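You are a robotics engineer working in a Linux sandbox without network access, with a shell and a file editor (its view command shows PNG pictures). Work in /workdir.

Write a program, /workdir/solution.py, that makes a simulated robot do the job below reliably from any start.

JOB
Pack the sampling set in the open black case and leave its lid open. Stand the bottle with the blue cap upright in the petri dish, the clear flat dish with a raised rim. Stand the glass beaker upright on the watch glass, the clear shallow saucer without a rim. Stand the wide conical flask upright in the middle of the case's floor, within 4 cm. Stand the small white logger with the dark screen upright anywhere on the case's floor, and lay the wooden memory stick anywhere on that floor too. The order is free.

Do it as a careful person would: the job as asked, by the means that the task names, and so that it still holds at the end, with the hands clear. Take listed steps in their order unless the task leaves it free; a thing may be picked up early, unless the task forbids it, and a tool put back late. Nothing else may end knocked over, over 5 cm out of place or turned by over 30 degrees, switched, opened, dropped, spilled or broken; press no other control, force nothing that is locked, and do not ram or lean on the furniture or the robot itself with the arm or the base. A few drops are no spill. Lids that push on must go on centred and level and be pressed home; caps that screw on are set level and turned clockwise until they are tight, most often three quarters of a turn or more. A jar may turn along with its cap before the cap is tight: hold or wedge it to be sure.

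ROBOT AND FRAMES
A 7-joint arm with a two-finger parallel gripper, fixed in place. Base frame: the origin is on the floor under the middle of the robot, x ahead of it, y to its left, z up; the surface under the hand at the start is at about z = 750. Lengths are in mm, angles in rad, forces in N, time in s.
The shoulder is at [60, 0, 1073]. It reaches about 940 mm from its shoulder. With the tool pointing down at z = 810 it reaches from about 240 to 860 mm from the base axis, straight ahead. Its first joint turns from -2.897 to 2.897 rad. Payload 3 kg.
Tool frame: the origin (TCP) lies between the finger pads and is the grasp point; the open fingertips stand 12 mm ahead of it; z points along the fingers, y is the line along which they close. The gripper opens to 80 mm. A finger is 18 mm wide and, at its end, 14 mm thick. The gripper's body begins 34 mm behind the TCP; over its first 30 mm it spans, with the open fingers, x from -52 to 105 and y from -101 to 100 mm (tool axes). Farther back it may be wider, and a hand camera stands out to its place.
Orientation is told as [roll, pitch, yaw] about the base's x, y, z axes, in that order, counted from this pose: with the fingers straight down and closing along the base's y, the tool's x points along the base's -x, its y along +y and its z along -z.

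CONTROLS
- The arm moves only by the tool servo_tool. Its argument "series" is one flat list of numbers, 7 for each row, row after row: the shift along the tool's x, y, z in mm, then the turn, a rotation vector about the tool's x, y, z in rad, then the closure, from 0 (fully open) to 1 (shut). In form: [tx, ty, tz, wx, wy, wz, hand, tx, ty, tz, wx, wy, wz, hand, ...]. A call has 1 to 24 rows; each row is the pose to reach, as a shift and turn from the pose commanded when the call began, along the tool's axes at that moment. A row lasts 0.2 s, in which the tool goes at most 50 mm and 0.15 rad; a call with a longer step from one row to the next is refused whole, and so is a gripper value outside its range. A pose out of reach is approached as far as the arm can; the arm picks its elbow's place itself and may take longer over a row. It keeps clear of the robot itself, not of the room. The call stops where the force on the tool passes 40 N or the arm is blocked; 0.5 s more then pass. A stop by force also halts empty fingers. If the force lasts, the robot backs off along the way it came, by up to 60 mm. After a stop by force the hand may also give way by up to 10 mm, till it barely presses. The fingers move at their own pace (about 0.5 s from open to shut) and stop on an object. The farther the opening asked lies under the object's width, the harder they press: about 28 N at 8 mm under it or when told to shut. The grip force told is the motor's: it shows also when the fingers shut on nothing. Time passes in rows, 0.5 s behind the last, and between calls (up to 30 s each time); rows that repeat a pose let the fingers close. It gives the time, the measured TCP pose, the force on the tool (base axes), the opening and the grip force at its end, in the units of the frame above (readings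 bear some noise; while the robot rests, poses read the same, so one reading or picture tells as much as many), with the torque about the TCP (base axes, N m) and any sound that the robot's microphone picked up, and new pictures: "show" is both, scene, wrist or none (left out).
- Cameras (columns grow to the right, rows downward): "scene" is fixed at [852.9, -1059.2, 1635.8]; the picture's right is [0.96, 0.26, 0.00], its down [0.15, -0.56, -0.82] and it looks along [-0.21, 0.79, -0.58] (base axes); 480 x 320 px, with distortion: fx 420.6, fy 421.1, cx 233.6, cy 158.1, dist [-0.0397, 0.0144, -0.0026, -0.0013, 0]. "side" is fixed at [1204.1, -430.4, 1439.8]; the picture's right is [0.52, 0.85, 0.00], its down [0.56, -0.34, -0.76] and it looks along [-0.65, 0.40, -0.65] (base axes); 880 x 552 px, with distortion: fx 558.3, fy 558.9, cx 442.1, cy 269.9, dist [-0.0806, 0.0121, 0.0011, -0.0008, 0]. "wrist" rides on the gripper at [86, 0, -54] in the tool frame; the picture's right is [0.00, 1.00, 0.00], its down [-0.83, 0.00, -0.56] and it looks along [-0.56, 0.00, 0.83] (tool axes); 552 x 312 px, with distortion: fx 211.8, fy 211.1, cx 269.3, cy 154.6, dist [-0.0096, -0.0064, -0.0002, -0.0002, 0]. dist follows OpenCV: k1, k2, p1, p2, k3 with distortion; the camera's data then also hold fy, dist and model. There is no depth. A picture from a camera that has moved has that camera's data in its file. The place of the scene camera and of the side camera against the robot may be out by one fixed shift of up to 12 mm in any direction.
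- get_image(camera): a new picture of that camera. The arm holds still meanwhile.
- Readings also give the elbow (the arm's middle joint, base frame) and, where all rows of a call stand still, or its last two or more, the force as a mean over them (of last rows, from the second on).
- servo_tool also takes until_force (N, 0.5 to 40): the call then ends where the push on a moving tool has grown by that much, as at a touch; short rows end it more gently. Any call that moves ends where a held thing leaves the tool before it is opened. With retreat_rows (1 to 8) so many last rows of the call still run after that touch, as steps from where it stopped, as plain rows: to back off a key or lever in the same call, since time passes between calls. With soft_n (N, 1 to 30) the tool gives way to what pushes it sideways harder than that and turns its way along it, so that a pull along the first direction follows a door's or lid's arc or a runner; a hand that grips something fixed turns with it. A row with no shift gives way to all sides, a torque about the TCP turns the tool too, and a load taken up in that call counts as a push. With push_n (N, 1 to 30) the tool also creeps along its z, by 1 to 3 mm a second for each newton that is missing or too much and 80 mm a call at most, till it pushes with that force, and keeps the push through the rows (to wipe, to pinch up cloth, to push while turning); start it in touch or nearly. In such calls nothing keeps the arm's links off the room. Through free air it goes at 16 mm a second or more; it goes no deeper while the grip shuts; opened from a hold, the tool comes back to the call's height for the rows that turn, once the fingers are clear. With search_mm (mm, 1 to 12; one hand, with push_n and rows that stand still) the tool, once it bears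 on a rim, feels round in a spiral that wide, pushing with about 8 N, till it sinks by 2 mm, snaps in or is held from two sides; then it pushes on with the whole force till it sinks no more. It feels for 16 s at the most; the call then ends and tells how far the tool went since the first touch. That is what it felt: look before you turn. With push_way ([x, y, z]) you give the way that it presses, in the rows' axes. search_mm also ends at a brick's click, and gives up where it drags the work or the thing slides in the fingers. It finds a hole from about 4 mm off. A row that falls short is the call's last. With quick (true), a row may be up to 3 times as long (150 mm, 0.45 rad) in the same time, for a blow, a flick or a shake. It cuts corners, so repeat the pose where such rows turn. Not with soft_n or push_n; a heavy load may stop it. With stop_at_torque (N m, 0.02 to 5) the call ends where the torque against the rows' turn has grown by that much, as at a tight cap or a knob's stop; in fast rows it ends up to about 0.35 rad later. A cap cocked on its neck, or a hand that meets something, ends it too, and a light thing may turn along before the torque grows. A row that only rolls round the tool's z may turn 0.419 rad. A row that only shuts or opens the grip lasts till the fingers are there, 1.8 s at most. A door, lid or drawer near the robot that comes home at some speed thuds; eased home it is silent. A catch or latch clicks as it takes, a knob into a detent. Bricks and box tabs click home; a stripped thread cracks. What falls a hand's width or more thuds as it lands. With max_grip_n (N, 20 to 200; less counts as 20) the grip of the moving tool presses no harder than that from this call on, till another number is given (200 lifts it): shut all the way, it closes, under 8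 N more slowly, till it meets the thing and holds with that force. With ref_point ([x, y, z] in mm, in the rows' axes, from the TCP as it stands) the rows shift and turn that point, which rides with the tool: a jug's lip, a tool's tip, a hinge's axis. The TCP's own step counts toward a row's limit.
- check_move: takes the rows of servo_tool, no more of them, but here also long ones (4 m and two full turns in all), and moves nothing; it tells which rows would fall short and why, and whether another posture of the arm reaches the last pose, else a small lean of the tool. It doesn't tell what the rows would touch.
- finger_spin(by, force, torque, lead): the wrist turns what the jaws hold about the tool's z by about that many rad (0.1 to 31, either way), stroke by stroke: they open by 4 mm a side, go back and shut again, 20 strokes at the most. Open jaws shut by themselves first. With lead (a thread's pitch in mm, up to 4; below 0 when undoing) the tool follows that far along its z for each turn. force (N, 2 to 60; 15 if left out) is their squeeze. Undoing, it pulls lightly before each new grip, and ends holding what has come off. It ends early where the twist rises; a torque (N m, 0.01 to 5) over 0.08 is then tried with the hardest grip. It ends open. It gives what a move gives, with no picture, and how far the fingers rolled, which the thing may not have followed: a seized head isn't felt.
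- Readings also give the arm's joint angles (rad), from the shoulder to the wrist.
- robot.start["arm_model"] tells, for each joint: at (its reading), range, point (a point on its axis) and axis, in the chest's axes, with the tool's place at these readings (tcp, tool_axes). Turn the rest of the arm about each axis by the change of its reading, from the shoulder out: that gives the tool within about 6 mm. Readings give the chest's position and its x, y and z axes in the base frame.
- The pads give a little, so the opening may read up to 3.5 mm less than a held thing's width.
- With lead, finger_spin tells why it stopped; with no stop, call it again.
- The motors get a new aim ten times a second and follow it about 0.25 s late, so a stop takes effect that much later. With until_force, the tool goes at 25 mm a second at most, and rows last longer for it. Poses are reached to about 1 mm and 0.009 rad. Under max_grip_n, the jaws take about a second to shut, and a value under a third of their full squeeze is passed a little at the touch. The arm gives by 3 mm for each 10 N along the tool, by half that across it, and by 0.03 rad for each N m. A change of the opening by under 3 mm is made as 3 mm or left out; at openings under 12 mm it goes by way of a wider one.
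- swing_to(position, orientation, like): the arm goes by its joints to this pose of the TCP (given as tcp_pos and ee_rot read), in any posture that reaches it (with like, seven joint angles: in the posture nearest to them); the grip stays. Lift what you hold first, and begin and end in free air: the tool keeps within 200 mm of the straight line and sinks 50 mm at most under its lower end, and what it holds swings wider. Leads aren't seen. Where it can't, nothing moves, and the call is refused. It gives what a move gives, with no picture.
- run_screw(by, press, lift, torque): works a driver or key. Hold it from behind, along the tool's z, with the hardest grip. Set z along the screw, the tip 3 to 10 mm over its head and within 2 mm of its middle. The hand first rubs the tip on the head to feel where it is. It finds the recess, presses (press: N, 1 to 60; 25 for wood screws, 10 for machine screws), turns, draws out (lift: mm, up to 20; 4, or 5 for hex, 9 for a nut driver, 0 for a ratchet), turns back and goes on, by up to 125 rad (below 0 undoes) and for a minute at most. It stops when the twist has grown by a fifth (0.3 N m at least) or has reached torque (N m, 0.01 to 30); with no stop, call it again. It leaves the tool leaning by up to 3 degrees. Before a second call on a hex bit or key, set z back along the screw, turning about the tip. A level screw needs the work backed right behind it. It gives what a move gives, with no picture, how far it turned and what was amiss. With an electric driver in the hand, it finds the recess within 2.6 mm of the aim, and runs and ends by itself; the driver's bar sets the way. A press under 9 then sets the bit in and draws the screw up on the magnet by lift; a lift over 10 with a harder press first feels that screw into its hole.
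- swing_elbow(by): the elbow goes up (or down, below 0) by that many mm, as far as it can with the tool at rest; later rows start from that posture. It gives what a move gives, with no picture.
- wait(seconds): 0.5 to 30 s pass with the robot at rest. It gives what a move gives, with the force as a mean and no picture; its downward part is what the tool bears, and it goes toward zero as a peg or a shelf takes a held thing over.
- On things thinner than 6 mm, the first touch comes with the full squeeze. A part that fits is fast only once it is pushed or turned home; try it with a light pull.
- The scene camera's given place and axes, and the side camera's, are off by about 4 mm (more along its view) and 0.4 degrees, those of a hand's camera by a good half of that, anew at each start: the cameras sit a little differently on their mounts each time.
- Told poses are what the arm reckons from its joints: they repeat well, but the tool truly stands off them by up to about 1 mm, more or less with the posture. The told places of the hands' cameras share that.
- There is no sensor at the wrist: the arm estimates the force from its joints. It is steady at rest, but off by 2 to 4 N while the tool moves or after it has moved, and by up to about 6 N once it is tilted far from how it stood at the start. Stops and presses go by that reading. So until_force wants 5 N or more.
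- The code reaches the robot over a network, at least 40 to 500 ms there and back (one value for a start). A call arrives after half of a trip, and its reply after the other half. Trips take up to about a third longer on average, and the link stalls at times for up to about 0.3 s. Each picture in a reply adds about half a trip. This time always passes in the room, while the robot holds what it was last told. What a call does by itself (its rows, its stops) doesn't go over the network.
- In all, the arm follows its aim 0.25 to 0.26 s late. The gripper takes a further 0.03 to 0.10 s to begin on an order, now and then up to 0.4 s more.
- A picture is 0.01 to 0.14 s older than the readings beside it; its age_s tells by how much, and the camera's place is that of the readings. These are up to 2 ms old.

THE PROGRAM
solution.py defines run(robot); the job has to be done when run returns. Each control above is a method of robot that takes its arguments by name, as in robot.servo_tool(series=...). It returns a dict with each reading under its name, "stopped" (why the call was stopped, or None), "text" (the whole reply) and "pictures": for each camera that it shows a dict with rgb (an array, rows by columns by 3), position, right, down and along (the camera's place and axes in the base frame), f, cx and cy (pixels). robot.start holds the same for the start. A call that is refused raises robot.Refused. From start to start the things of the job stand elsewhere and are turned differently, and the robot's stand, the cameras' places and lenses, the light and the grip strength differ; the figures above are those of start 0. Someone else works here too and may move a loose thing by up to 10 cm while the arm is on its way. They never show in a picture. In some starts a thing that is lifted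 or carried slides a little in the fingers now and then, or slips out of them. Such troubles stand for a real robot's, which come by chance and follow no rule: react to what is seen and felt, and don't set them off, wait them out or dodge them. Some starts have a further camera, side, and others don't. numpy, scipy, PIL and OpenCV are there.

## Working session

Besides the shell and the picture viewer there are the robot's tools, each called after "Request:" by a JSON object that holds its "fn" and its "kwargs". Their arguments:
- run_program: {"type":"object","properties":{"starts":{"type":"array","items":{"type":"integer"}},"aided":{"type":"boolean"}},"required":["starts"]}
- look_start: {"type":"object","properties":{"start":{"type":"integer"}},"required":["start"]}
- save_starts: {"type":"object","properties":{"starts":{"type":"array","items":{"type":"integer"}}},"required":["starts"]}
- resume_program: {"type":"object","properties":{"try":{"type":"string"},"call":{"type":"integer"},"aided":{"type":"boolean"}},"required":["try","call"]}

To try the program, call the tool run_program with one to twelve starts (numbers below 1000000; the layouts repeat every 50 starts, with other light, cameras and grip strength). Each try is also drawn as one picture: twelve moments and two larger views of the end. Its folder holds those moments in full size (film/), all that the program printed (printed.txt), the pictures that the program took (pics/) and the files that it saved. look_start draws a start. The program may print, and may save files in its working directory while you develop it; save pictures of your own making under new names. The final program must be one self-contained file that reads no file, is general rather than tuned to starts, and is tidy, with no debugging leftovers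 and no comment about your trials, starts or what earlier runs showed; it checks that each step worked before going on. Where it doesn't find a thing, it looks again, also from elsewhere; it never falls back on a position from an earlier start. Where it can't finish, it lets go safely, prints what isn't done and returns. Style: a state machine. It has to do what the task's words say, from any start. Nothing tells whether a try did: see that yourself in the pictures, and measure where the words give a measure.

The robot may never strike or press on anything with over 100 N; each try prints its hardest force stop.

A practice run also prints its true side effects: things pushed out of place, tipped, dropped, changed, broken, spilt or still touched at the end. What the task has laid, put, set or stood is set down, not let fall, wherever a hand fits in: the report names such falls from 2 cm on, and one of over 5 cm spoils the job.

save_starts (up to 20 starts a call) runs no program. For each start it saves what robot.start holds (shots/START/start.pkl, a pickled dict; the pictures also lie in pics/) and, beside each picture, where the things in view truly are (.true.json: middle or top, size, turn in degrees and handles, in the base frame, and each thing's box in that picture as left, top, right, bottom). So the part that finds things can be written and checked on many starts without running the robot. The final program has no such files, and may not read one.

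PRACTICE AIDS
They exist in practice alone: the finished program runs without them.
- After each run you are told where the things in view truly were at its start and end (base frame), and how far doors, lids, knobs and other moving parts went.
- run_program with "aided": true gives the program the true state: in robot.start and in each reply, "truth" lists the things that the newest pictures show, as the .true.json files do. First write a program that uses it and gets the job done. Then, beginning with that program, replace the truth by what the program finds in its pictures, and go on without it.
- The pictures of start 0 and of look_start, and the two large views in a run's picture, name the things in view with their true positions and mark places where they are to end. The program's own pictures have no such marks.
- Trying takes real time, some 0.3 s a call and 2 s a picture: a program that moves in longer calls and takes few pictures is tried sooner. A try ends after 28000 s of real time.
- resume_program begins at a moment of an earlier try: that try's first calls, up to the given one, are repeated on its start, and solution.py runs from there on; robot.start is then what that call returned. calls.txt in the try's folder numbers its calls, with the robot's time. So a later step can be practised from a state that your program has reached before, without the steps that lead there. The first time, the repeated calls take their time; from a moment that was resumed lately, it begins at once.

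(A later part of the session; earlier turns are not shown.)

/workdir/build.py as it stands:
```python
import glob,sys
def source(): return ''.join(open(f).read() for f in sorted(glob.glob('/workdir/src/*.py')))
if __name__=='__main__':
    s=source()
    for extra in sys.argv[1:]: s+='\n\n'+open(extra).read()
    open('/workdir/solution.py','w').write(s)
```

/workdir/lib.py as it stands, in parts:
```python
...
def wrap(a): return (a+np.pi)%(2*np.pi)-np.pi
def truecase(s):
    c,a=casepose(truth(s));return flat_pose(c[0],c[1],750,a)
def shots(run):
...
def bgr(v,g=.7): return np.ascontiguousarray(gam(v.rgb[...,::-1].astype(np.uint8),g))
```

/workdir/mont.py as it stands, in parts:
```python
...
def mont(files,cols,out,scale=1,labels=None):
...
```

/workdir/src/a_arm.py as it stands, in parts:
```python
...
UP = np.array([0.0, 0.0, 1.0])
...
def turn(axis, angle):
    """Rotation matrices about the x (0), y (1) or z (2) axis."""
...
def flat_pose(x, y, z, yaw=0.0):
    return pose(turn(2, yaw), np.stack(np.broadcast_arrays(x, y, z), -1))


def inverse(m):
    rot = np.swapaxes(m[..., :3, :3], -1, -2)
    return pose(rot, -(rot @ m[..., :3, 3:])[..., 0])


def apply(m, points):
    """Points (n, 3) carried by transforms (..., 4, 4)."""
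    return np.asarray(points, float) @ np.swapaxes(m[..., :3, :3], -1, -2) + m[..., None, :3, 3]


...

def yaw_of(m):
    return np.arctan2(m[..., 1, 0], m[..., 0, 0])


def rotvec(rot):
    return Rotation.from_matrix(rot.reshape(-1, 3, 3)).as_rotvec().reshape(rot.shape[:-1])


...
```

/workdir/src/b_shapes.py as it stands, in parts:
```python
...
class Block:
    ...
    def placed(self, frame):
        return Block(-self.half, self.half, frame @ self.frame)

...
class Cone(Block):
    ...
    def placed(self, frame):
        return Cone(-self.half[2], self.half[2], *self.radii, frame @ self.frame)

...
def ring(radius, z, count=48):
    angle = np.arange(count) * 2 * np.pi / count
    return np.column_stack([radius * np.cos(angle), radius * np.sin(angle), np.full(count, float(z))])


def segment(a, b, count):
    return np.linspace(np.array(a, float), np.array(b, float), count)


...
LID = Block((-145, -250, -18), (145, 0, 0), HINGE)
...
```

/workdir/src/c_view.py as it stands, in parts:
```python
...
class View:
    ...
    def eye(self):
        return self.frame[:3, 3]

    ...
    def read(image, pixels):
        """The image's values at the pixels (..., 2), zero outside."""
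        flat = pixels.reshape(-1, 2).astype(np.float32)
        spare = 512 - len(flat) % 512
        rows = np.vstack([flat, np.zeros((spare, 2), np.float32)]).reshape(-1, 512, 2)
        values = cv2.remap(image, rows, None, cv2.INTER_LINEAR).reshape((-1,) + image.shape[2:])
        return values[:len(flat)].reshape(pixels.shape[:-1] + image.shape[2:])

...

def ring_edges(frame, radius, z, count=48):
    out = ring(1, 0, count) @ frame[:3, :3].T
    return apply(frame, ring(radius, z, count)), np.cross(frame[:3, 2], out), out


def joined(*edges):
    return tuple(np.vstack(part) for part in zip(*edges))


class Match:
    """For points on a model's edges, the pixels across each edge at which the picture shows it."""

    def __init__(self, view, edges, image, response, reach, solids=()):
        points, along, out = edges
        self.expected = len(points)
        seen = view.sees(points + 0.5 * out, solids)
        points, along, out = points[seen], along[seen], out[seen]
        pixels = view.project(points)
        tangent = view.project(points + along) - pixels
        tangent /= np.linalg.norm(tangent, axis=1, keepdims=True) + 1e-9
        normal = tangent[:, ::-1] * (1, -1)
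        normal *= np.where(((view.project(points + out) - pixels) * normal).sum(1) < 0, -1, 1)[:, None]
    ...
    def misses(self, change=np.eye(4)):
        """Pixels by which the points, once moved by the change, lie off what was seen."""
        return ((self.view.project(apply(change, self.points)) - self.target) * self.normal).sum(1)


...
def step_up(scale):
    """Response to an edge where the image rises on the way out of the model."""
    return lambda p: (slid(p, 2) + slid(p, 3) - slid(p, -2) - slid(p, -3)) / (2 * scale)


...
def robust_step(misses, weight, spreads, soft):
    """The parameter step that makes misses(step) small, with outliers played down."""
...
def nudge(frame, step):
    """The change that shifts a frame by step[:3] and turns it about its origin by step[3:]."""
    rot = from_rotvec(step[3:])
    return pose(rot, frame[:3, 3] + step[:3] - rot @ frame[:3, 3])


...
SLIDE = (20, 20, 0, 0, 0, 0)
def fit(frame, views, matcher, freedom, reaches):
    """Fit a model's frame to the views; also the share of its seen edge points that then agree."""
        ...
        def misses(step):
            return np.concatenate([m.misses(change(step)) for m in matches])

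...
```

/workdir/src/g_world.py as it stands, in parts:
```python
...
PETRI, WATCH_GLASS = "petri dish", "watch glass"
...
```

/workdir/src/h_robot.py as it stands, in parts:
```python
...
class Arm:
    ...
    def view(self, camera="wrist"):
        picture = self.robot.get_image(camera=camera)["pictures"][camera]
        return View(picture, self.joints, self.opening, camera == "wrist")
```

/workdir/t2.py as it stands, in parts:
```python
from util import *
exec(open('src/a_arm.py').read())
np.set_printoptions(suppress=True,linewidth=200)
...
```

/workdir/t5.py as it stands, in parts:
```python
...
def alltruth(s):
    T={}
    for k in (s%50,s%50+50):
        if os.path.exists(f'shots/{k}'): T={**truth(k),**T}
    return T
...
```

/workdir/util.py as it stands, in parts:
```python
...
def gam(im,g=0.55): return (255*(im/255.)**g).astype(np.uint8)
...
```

View /workdir/v/a.png

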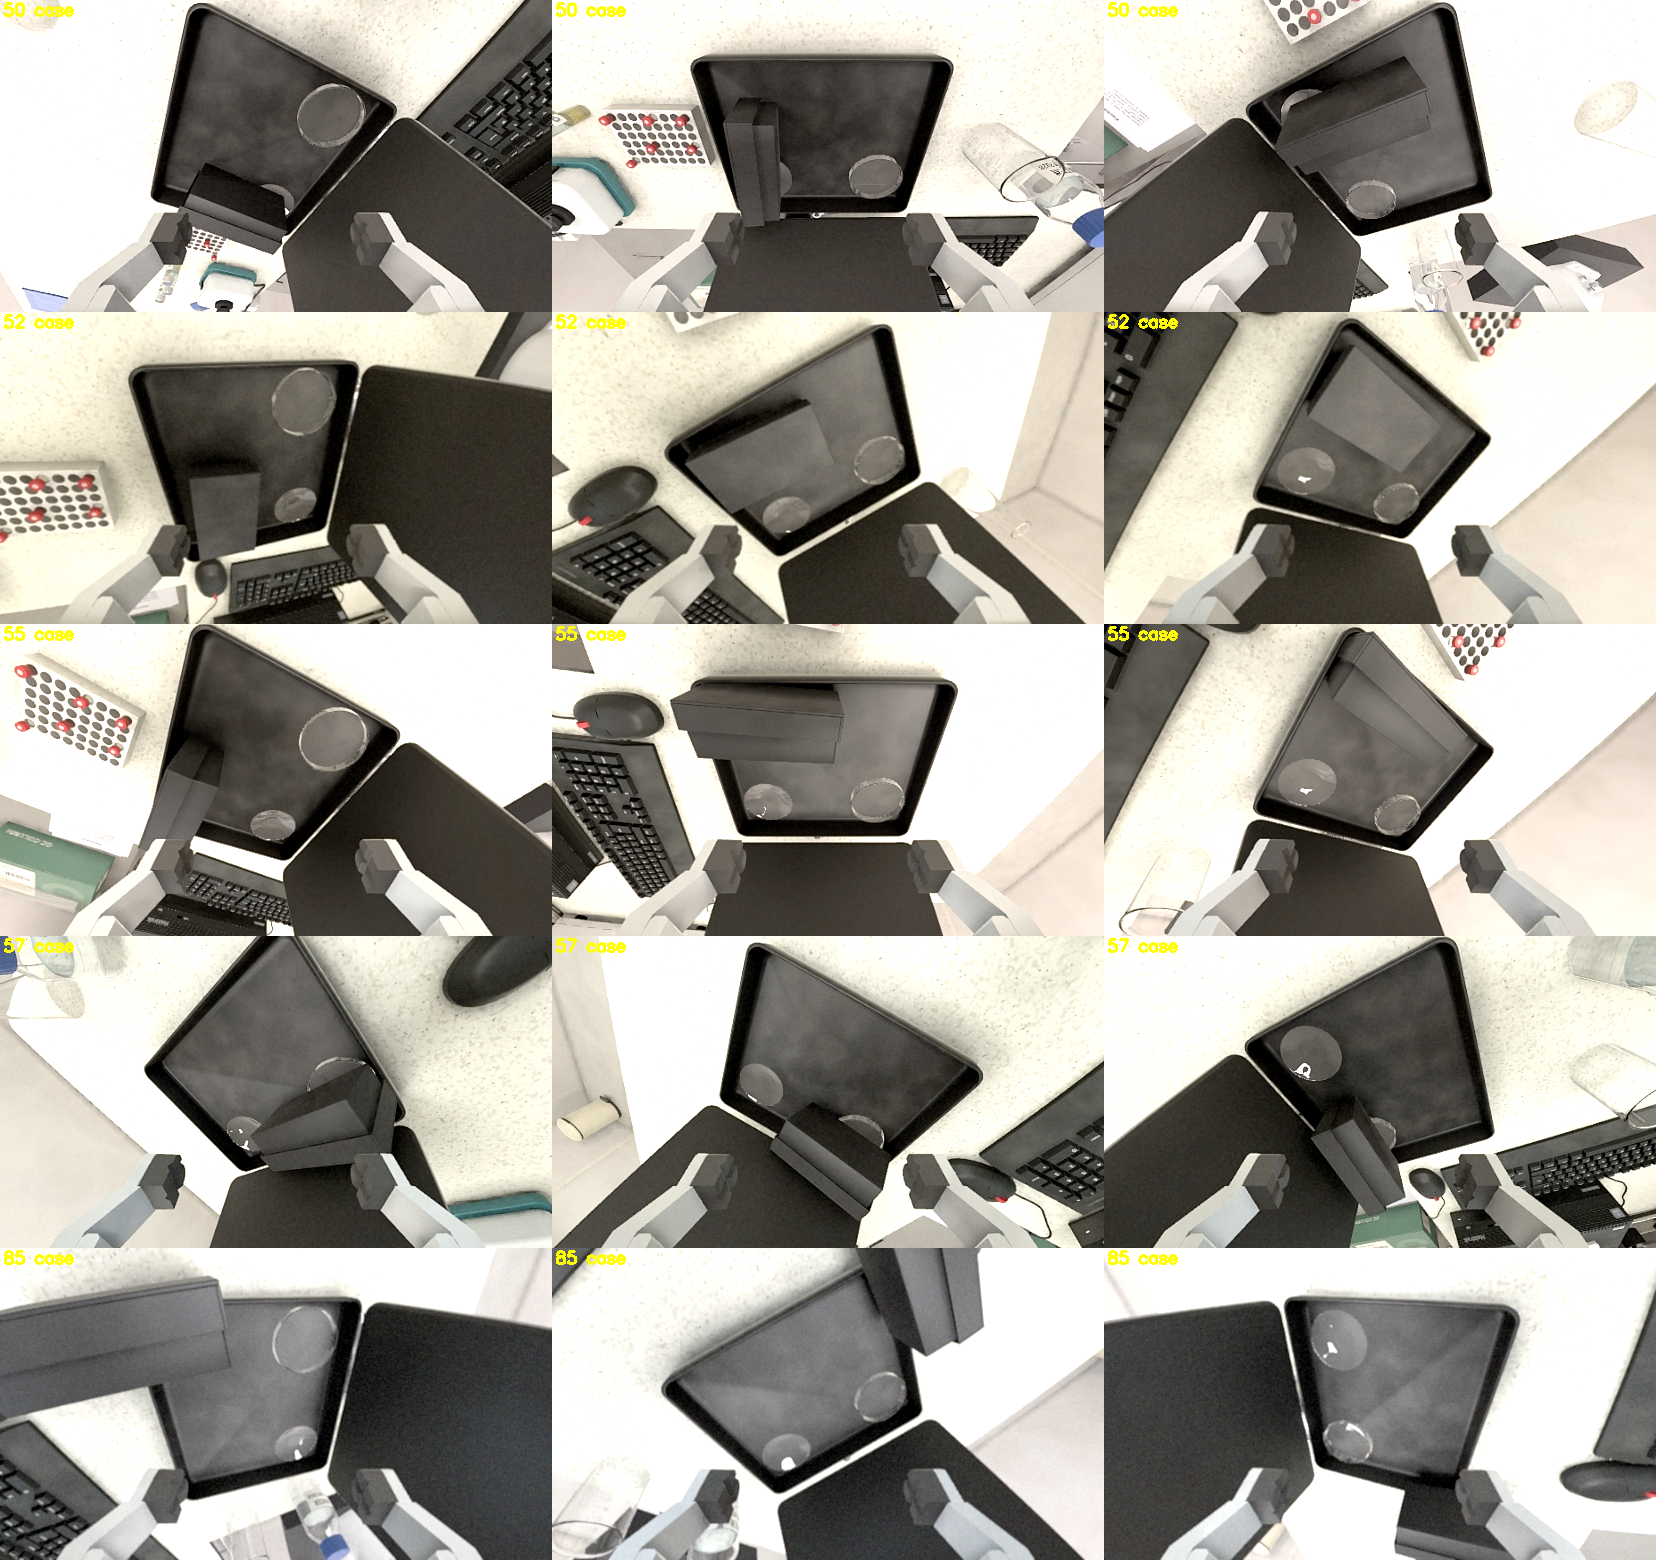

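```bash
cd /workdir && cat > t8.py <<'E'
from t5 import *
for s in range(50):
    T=alltruth(s);c=truecase(s)
    b=[t for n,t in T.items() if 'black box' in n]
    if s==0: print(b)
    o=f'{s:2d} case({c[0,3]:4.0f},{c[1,3]:4.0f},{np.degrees(yaw_of(c)):4.0f}) '
    for t in b:
        if 'centre' in t:
            l=apply(inverse(c),[t['centre']])[0];o+=f"| {t['name'][-3:]} {l[0]:4.0f},{l[1]:4.0f},{l[2]:3.0f} y{np.degrees(wrap(np.radians(t['yaw'])-yaw_of(c))):4.0f} t{t['tilt']:3.0f} z{t['foot_top_z'][0]-750:.0f}-{t['foot_top_z'][1]-750:.0f}"
    for n in (PETRI,WATCH_GLASS):
        if n in T:
            l=apply(inverse(c),[T[n]['centre']])[0]
            if abs(abs(l[0])-90)>2 or abs(l[1]-68)>2: o+=f' {n[:3]} {l.round()}'
    print(o)
E
python t8.py
```

```text
[{'name': 'small black box', 'centre': [745.0, -314.0, 801.0], 'size': [145.0, 80.0, 46.0], 'yaw': -137.0, 'tilt': 83, 'foot_top_z': [754.0, 848.0], 'box': [160, 202, 215, 238]}, {'name': 'black box lid', 'centre': [752.0, -323.0, 804.0], 'size': [152.0, 87.0, 28.0], 'yaw': -137.0, 'tilt': 83, 'foot_top_z': [754.0, 853.0], 'box': [152, 204, 213, 248]}]
 0 case( 682,-260, -44) | box   83,   5, 51 y -93 t 83 z4-98| lid   94,   3, 54 y -93 t 83 z4-103
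 1 case( 601,  72,  95) 
 2 case( 597, 202,  99) | lid   53, -54, 39 y 175 t  0 z25-53
 3 case( 544,-233,-135) | box  -48, 153, 42 y   0 t 90 z2-83
 4 case( 544,-233,-135) 
 5 case( 673, 137,  99) | box   60, -79, 46 y 177 t 84 z4-89
 6 case( 709,  34,-104) 
 7 case( 576,-317,-136) 
 8 case( 600, 170, -90) 
 9 case( 544,-233,-135) | box  -48, 153, 42 y   0 t 90 z2-83| lid  -49, 165, 43 y   0 t 90 z0-87
10 case( 580,-268,-135) 
11 case( 601,-274,  45) 
12 case( 624, 295, 175) 
13 case( 650, 220, -90) 
14 case( 693,  81, -60) 
15 case( 612,-275,-179) 
16 case( 567,-221, -41) 
17 case( 641, 150,  91) | lid   64, -47, 39 y-178 t  0 z25-53
18 case( 648, 205,   1)  wat [93. 67. 10.]
19 case( 547,-379,  45) 
20 case( 602, 214,-177) 
21 case( 589,-255, 138) | box  -99, -56, 65 y  88 t 84 z5-126
22 case( 705,  63, 168) 
23 case( 550, 220, -90) 
24 case( 270,-550,-180) 
25 case( 691, 148,  93) 
26 case( 579,-339, -33) 
27 case( 555,-347, 140) 
28 case( 636,-279, 125) 
29 case( 576,-310,  38) | box   75, -55, 65 y-168 t 81 z4-126| lid   78, -74, 67 y-170 t 87 z4-130
30 case( 609, 191, -90) 
31 case( 550, 220, -90) | box  -48, 152, 42 y   0 t 90 z2-83| lid  -48, 164, 43 y   0 t 90 z0-87
32 case( 220,-550,-180) 
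33 case( 584,-360,  26) 
34 case( 509,-268,-135) 
35 case( 603, 221, 171) 
36 case( 603,-238,  44) 
37 case( 745,  -8,-176) 
38 case( 600, 170, -90) 
39 case( 580,-268,-135) 
40 case( 600, 270, -90) 
41 case( 657, 246, 179) | box  -84, -56, 65 y  92 t 84 z5-126
42 case( 600, 270, -90) 
43 case( 571,-252,  43) | lid   78, -40, 58 y-180 t 16 z23-93| box   82, -41, 46 y-180 t 16 z4-89
44 case( 515,-271,-123) 
45 case( 632, 241,  95) 
46 case( 675,  74, 145) 
47 case( 607, 282,  11) 
48 case( 650, 220, -90) 
49 case( 541,-324,  50) 
```

```bash
cd /workdir && cat > t8.py <<'E'
from lib import *
ims=[];labs=[]
for run in ['007_start52','007_start79']:
    S=shots(run)
    for k in ('beaker','flask','bottle'):
      for ph in ('pre','lift','down'):
        for sh in S:
            if sh['tag']==k+' '+ph :
                ims.append(bgr(sh['view'],.8));labs.append(run[-2:]+' '+sh['tag']);break
mont(ims[:9]+ims[9:15],3,'v/a.png',1,labs)
E
python t8.py
```

```text
(no output)
```

View /workdir/v/a.png

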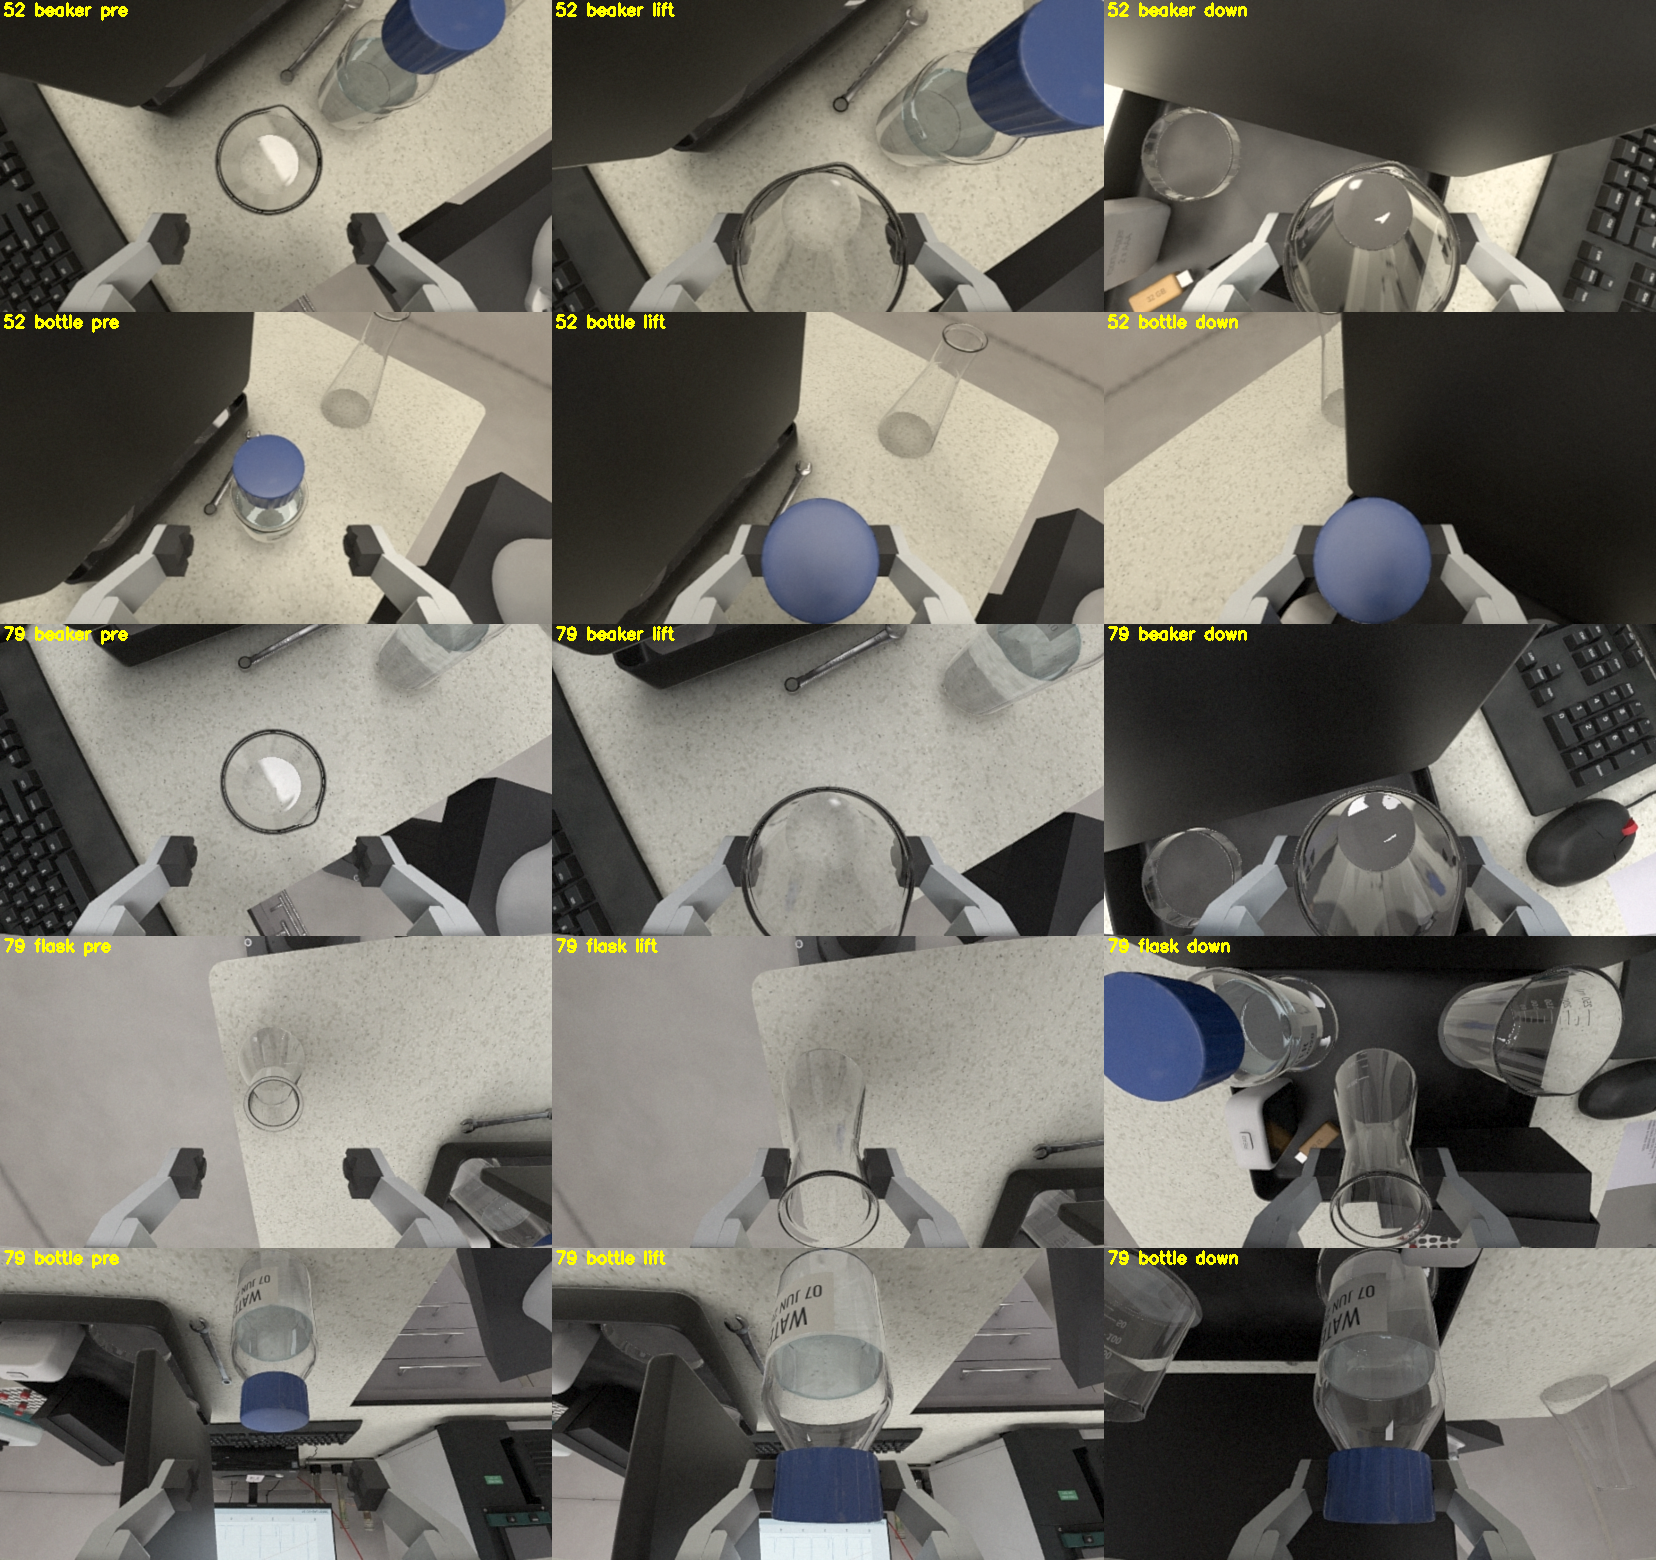

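```bash
cd /workdir && cat > t8.py <<'E'
from lib import *
ims=[];labs=[]
for run in ['007_start52','007_start79']:
    S=shots(run)
    for k in ('stick','logger'):
      for ph in ('pre','lift','left'):
        for sh in S:
            if sh['tag']==k+' '+ph :
                ims.append(bgr(sh['view'],.8));labs.append(run[-2:]+' '+sh['tag']);break
mont(ims,3,'v/a.png',1,labs)
T=S[0]['truth']
for sh in S:
  if sh['tag']=='pc': print([t for n,t in sh['truth'].items() if 'stick' in n or 'logger' in n or 'tag' in n or 'dongle' in n]);print(list(sh['truth']))
E
python t8.py
```

```text
[{'name': 'wooden memory stick', 'centre': [800.0, 131.0, 851.0], 'size': [21.0, 64.0, 10.0], 'yaw': 4.0, 'tilt': 0, 'foot_top_z': [846.0, 856.0]}, {'name': 'room logger', 'centre': [885.0, 75.0, 884.0], 'size': [68.0, 28.0, 76.0], 'yaw': 103.0, 'tilt': 0, 'foot_top_z': [846.0, 922.0]}, {'name': 'logger key', 'centre': [885.0, 75.0, 923.0], 'handles': [[885.0, 75.0, 924.0]], 'moves': 'slides', 'axis': [0.0, 0.0, -1.0], 'now': -0.0, 'shut_open': [0.0, 2.0]}, {'name': 'lot tag', 'centre': [872.0, 207.0, 856.0], 'size': [60.0, 105.0, 0.0], 'yaw': -57.0, 'tilt': 7, 'foot_top_z': [850.0, 863.0]}, {'name': 'white memory stick', 'centre': [773.0, 243.0, 850.0], 'size': [19.0, 45.0, 8.0], 'yaw': -25.0, 'tilt': 0, 'foot_top_z': [846.0, 854.0]}]
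['wooden memory stick', 'tool case', 'room logger', 'water bottle', 'petri dish', 'lab beaker', 'watch glass', 'conical flask', 'logger key', 'lot tag', 'white memory stick', 'monitor screen', 'monitor', 'prt key', 'scr key', 'function twelve key']
```

View /workdir/v/a.png

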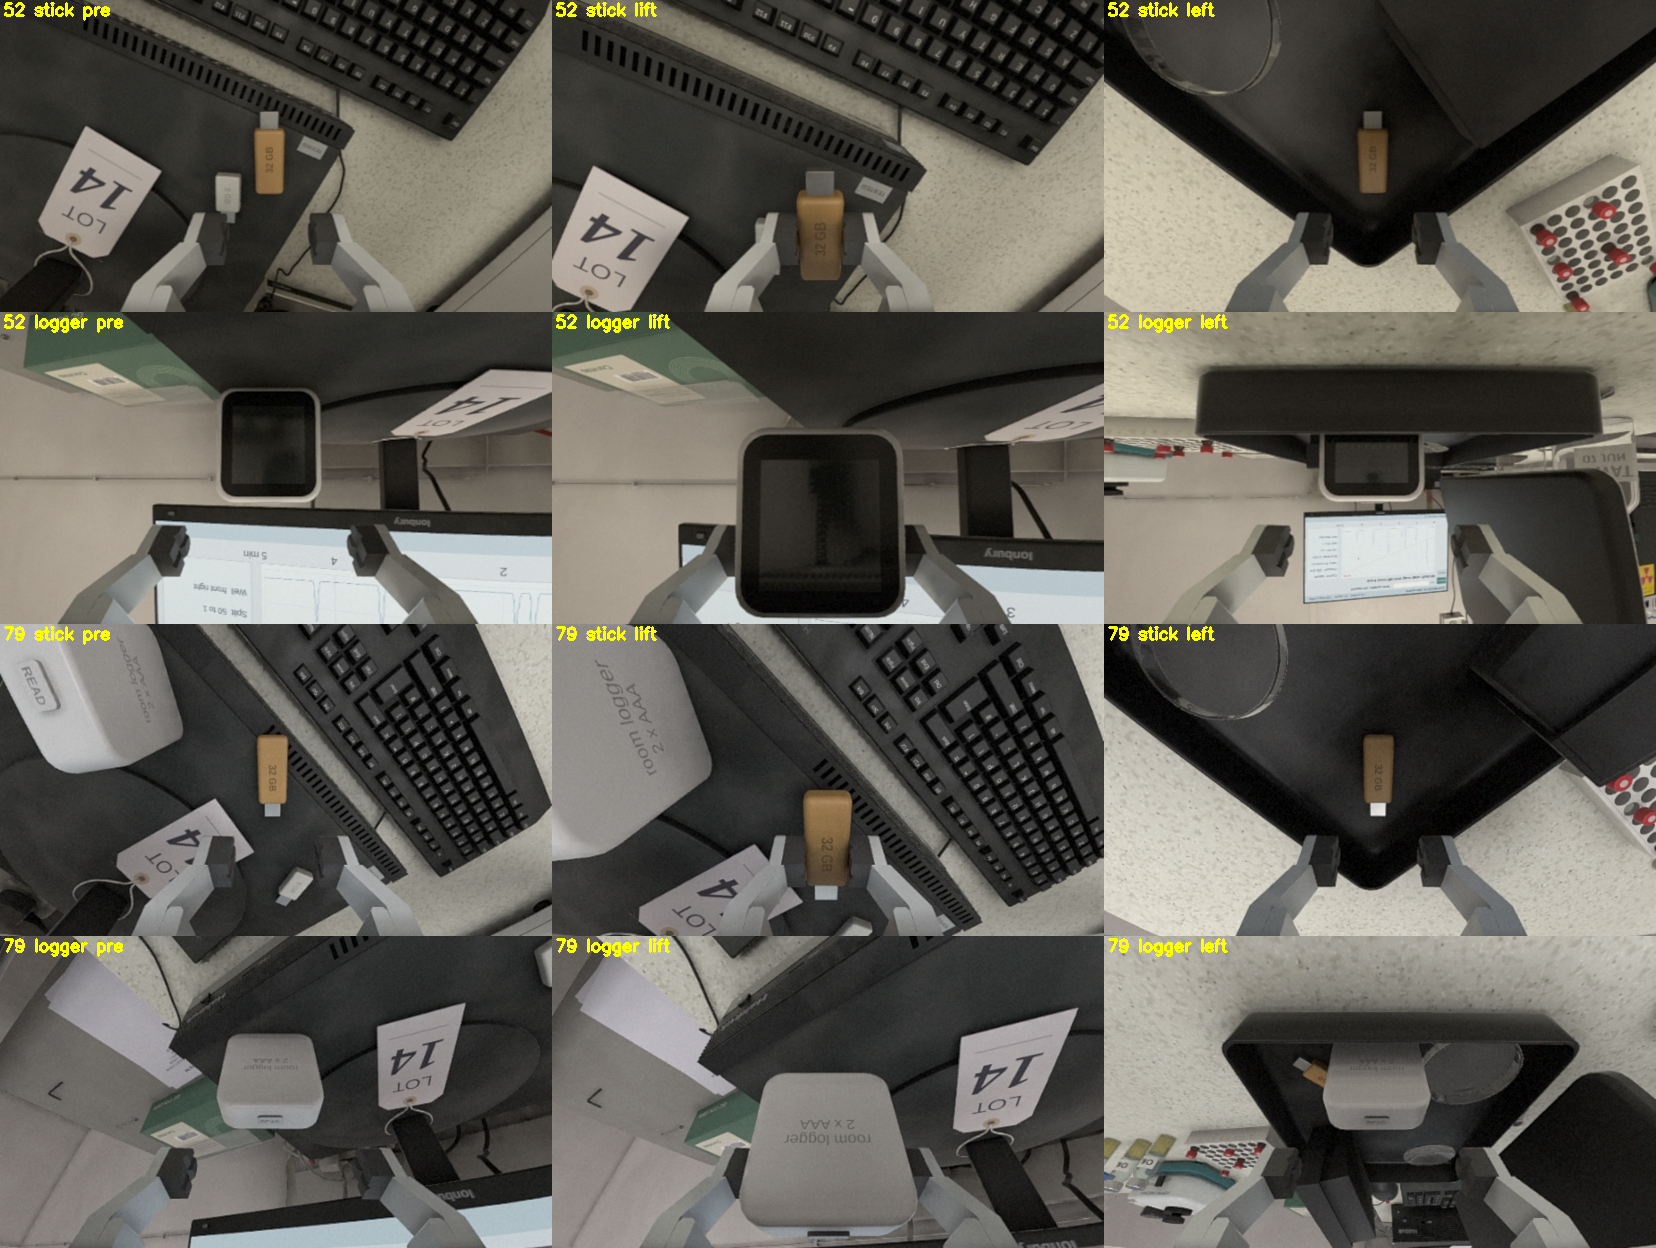

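```bash
cd /workdir
python - <<'E'
import re
s=open('src/c_view.py').read()
old=s[s.index('def ring_edges'):s.index('def joined')]
new='''def ring_edges(frame, radius, z, count=48):
    out = ring(1, 0, count) @ frame[:3, :3].T
    return apply(frame, ring(radius, z, count)), np.cross(frame[:3, 2], out), out


def outline(corners, eye, count=60):
    """Points along the outline of a convex body, as the eye sees it: places, directions and ways out."""
    rays = corners - eye
    flat = rays @ np.linalg.svd(rays.mean(0)[None])[2].T
    flat = flat[:, 1:] / flat[:, :1]
    order = cv2.convexHull(flat.astype(np.float32), returnPoints=False)[:, 0]
    order = np.append(order, order[0])
    run = np.append(0, np.cumsum(np.linalg.norm(np.diff(flat[order], axis=0), axis=1)))
    side, share = np.divmod(np.interp((np.arange(count) + 0.5) / count * run[-1], run, np.arange(len(run))), 1)
    first, second = corners[order[side.astype(int)]], corners[order[side.astype(int) + 1]]
    points, along = first + share[:, None] * (second - first), unit(second - first)
    out = unit(np.cross(along, points - eye))
    return points, along, out * np.sign(((points - corners.mean(0)) * out).sum(1))[:, None]


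'''
s=s.replace(old,new)
open('src/c_view.py','w').write(s)
s=open('src/a_arm.py').read()
s=s.replace('''def yaw_of(m):''','''def unit(vectors):
    return vectors / (np.linalg.norm(vectors, axis=-1, keepdims=True) + 1e-9)


def yaw_of(m):''')
open('src/a_arm.py','w').write(s)
s=open('src/b_shapes.py').read()
s=s.replace('''def segment(a, b, count):''','''def rounded(half_x, half_y, radius, *levels):
    """The corners of a slab with rounded upright edges."""
    arc = ring(radius, 0, 24) @ turn(2, 1e-3).T
    plan = arc + np.sign(arc) * (half_x - radius, half_y - radius, 0)
    plan = np.vstack([plan, plan * (1, -1, 1), plan * (-1, 1, 1)])
    return np.vstack([plan + z * UP for z in levels])


def segment(a, b, count):''')
open('src/b_shapes.py','w').write(s)
E
cat > t8.py <<'E'
from lib import *
RUNS=[r for r in sorted(os.listdir('runs')) if r[:3] in('006','007')]
def tc(S):
    for sh in S:
        if 'tool case' in sh['truth']:
            t=sh['truth']['tool case'];c=t.get('centre',t.get('top'));return flat_pose(c[0],c[1],750,np.radians(t['yaw']))
res=[]
for run in RUNS:
    S=shots(run);C=tc(S)
    for sh in S:
        if sh['tag'] in('case','bench'):
            v=sh['view'];e=outline(apply(C,rounded(145,125,14,0,40)),v.eye,120)
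            m=Match(v,e,v.grey,step_up(.3),5,placed([LID],C))
            l=apply(inverse(C),m.points);d=np.linalg.norm(m.points-v.eye,axis=1)
            res.append(np.column_stack([l,-m.misses()*d/212,m.weight,np.full(len(l),sh['tag']=='case')]))
r=np.vstack(res);r=r[r[:,4]>.8]
for nm,sel in (('side x',(abs(r[:,0])>144)&(abs(r[:,1])<100)),('front',(r[:,1]<-124)&(abs(r[:,0])<120)),('back',(r[:,1]>124)&(abs(r[:,0])<120)),('corner',(abs(r[:,0])>135)&(abs(r[:,1])>115))):
    for z in (0,40):
      for c in (0,1):
        q=r[sel&(abs(r[:,2]-z)<1)&(r[:,5]==c),3]
        if len(q): print(nm,z,c,len(q),np.percentile(q,[25,50,75]))
E
python t8.py
```

```text
side x 0 0 251 [-4.3  -2.27 -1.05]
side x 0 1 446 [-3.23 -2.13  0.72]
side x 40 0 192 [-3.49 -0.73  1.14]
side x 40 1 863 [-3.31 -1.54 -0.08]
front 0 0 146 [-4.7  -2.39  1.37]
front 0 1 114 [-2.53 -1.99  0.08]
front 40 0 133 [-3.81 -1.45  0.96]
front 40 1 615 [-1.57  0.14  1.79]
back 0 0 27 [-3.24 -3.04  2.32]
back 40 0 18 [-4.85 -1.08  2.62]
back 40 1 215 [-3.58 -2.66 -1.32]
corner 0 0 28 [-4.34 -2.26 -0.55]
corner 0 1 3 [1.55 1.72 1.76]
corner 40 0 36 [-4.69 -1.6   1.02]
corner 40 1 181 [-4.48 -2.69 -0.36]
```

```bash
cd /workdir && cat >> lib.py <<'E'
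def runs(*pre): return [r for r in sorted(os.listdir('/workdir/runs')) if r[:3] in pre and os.path.exists(f'/workdir/runs/{r}/log.pkl')]
def tc(S):
    for sh in S:
        if 'tool case' in sh['truth']:
            t=sh['truth']['tool case'];c=t.get('centre',t.get('top'));return flat_pose(c[0],c[1],750,np.radians(t['yaw']))
def tframe(t): return flat_pose(*t['centre'][:2],t['foot_top_z'][0],np.radians(t['yaw']))
E
cat > t8.py <<'E'
from lib import *
def calib(views,C,hull,bias=0.):
    M=np.eye(4)
    for reach in (7,4,3):
        for v in views: v.frame=v.told@M
        ms=[Match(v,outline(apply(C,hull),v.eye,120),v.grey,step_up(.3),reach,placed([LID],C)) for v in views]
        def misses(s):
            back=inverse(nudge(np.eye(4),s[:6]));ch=nudge(C,np.array([s[6],s[7],0,0,0,s[8]]))
            return np.concatenate([m.misses(m.view.frame@back@inverse(m.view.frame)@ch)-bias for m in ms])
        w=np.concatenate([m.weight for m in ms])*.3
        s=robust_step(misses,w,[2]*3+[.004]*3+[20,20,.2],max(.5,reach/6))
        r=misses(s);M=M@nudge(np.eye(4),s[:6]);C=nudge(C,np.array([s[6],s[7],0,0,0,s[8]]))@C
    for v in views: v.frame=v.told@M
    return M,C,(w*np.exp(-r**2/.5)).sum()/w.sum()
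D=[]
for run in runs('006','007'):
    S=shots(run);D.append((run,S,tc(S)))
def blue(v): 
    c=v.rgb/v.white;return (c[...,2]-np.maximum(c[...,0],c[...,1]))/(c[...,2]+.08)
CAP=np.vstack([ring(23.2,117),ring(23.2,141)])
def capm(v,f,reach): return [Match(v,outline(apply(f,CAP),v.eye),-blue(v),step_up(.25),reach)]
def ev(p):
    hull=np.vstack([rounded(p[0],p[1],p[2],p[3]),rounded(p[0]-p[5],p[1]-p[5],p[2],p[4])])
    return [calib([sh['view'] for sh in S if sh['tag'] in('case','bench')],C,hull,p[6]) for run,S,C in D]
if __name__=='__main__':
  p=np.array([143.5,123.5,14,39,1,0,0]);best=np.mean([o[2] for o in ev(p)])
  for it in range(2):
    for k,d in enumerate([.7,.7,3,1,1.5,1,.25]):
        for sg in (1,-1):
            while True:
                q=p.copy();q[k]+=sg*d/(it+1);sc=np.mean([o[2] for o in ev(q)])
                if sc>best: p,best=q,sc
                else: break
    print(p,best,flush=True)
  for (run,S,C),(M,C2,sc) in zip(D,ev(p)):
    o=f'{run} {M[:3,3]} {np.degrees(rotvec(M[:3,:3]))} dC {(C2-C)[:2,3]} {sc:.2f}'
    for sh in S:
        if sh['tag']=='bottle pre':
            v=sh['view'];F=tframe(sh['truth']['water bottle'])
            for m in (np.eye(4),M):
                v.frame=v.told@m;f,a=fit(F,[v],capm,SLIDE,(8,4));o+=f' | {(f-F)[:2,3]} {a:.2f}'
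    print(o)
E
time python t8.py
```

```text
[142.8  123.5   14.    37.     2.5    1.    -0.25] 0.8255093671991534
[143.5  123.5   12.5   36.5    3.25   1.5   -0.38] 0.8632286240363126
006_start10 [ 2.2  -1.07  2.29] [ 0.   -0.17 -0.04] dC [-1.31  2.16] 0.85 | [-0.54  1.8 ] 0.53 | [-2.36  1.92] 0.64
006_start3 [ 1.27 -0.52  8.47] [-0.33 -0.12  0.06] dC [-0.54  0.78] 0.86 | [ 1.96 -3.97] 0.41 | [-0.48 -2.36] 0.75
006_start8 [ 1.61 -1.38  3.51] [-0.6  -0.26  0.12] dC [-0.92 -0.02] 0.86 | [ 2.52 -2.42] 0.61 | [ 1.37 -3.16] 0.65
007_start50 [ 0.01 -2.46  2.32] [-0.45 -0.04 -0.38] dC [-1.08  1.04] 0.87 | [-0.15 -0.07] 0.69 | [ 0.88 -1.17] 0.79
007_start52 [-0.45 -0.71  0.23] [-0.06  0.09  0.19] dC [ 0.5  -1.35] 0.89 | [ 1.27 -1.08] 0.60 | [ 1.84 -1.37] 0.60
007_start55 [-2.54 -0.97  4.24] [-0.17  0.12  0.06] dC [ 2.75 -0.36] 0.83 | [3.83 0.44] 0.40 | [1.82 1.89] 0.73
007_start57 [ 2.76 -2.9   7.18] [-0.29 -0.19 -0.15] dC [-1.24  0.03] 0.83
007_start67 [-0.24 -2.58 -1.04] [-0.28  0.24  0.03] dC [ 0.54 -1.14] 0.87 | [ 0.44 -2.01] 0.66 | [-1.83 -0.16] 0.73
007_start68 [ 2.29 -1.9   1.34] [-0.34  0.16  0.49] dC [-0.07  1.46] 0.90 | [3.6  2.44] 0.66 | [ 3.84 -0.86] 0.71
007_start75 [-1.66 -2.71 -2.4 ] [-0.29  0.04  0.27] dC [-0.02 -1.27] 0.86 | [ 0.71 -0.02] 0.77 | [-2.95 -0.19] 0.77
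007_start79 [-1.98 -1.03 -1.05] [-0.18 -0.18 -0.24] dC [-1.02  0.3 ] 0.84 | [-3.32  1.67] 0.62 | [-2.71 -1.07] 0.63
007_start85 [-0.86 -3.82  5.29] [-0.24  0.12 -0.16] dC [ 0.37 -1.14] 0.88 | [ 0.27 -2.65] 0.48 | [0.22 0.85] 0.83
007_start86 [ 0.28 -4.69 -0.1 ] [-0.64  0.03 -0.03] dC [-0.05 -1.6 ] 0.87 | [0.69 0.21] 0.60 | [ 0.79 -3.27] 0.63
real	0m21.503s
user	0m19.837s
sys	0m1.753s
```

```bash
cd /workdir && cat > t8.py <<'E'
from lib import *
ims=[]
for run in ['006_start3','007_start57']:
    S=shots(run);V=[sh['view'] for sh in S if sh['cam']=='wrist' and sh['opening']>79]
    v=V[0];print(len(V),v.focal,v.centre,v.dist,[sh['opening'] for sh in S[:12]]);print(inverse(S[2]['tool'])@S[2]['view'].told)
    m=np.median([v.rgb for v in V],0)[195:312,60:480]
    im=cv2.resize(gam(m[...,::-1].astype(np.uint8),.6),None,fx=4,fy=4,interpolation=cv2.INTER_CUBIC)
    ims.append(im)
cv2.imwrite('v/a.png',np.vstack(ims))
E
python t8.py
```

```text
12 [211.8 211.1] [269.3 154.6] [-0.01 -0.01 -0.   -0.    0.  ] [80.0, 80.0, 80.0, 80.0, 80.0, 80.0, 80.0, 80.0, 80.0, 40.0, 40.0, 20.1]
[[  -0.88    0.37   -0.3   239.9 ]
 [  -0.48   -0.68    0.56 -437.7 ]
 [   0.      0.64    0.77 -606.1 ]
 [   0.      0.      0.      1.  ]]
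13 [211.8 211.1] [269.3 154.6] [-0.01 -0.01 -0.   -0.    0.  ] [80.1, 80.1, 80.1, 80.1, 80.1, 80.1, 80.1, 80.1, 80.1, 80.1, 40.0, 20.2]
[[   0.88    0.33   -0.35    1.12]
 [  -0.48    0.6    -0.64  792.  ]
 [   0.      0.73    0.69 -479.4 ]
 [   0.      0.      0.      1.  ]]
```

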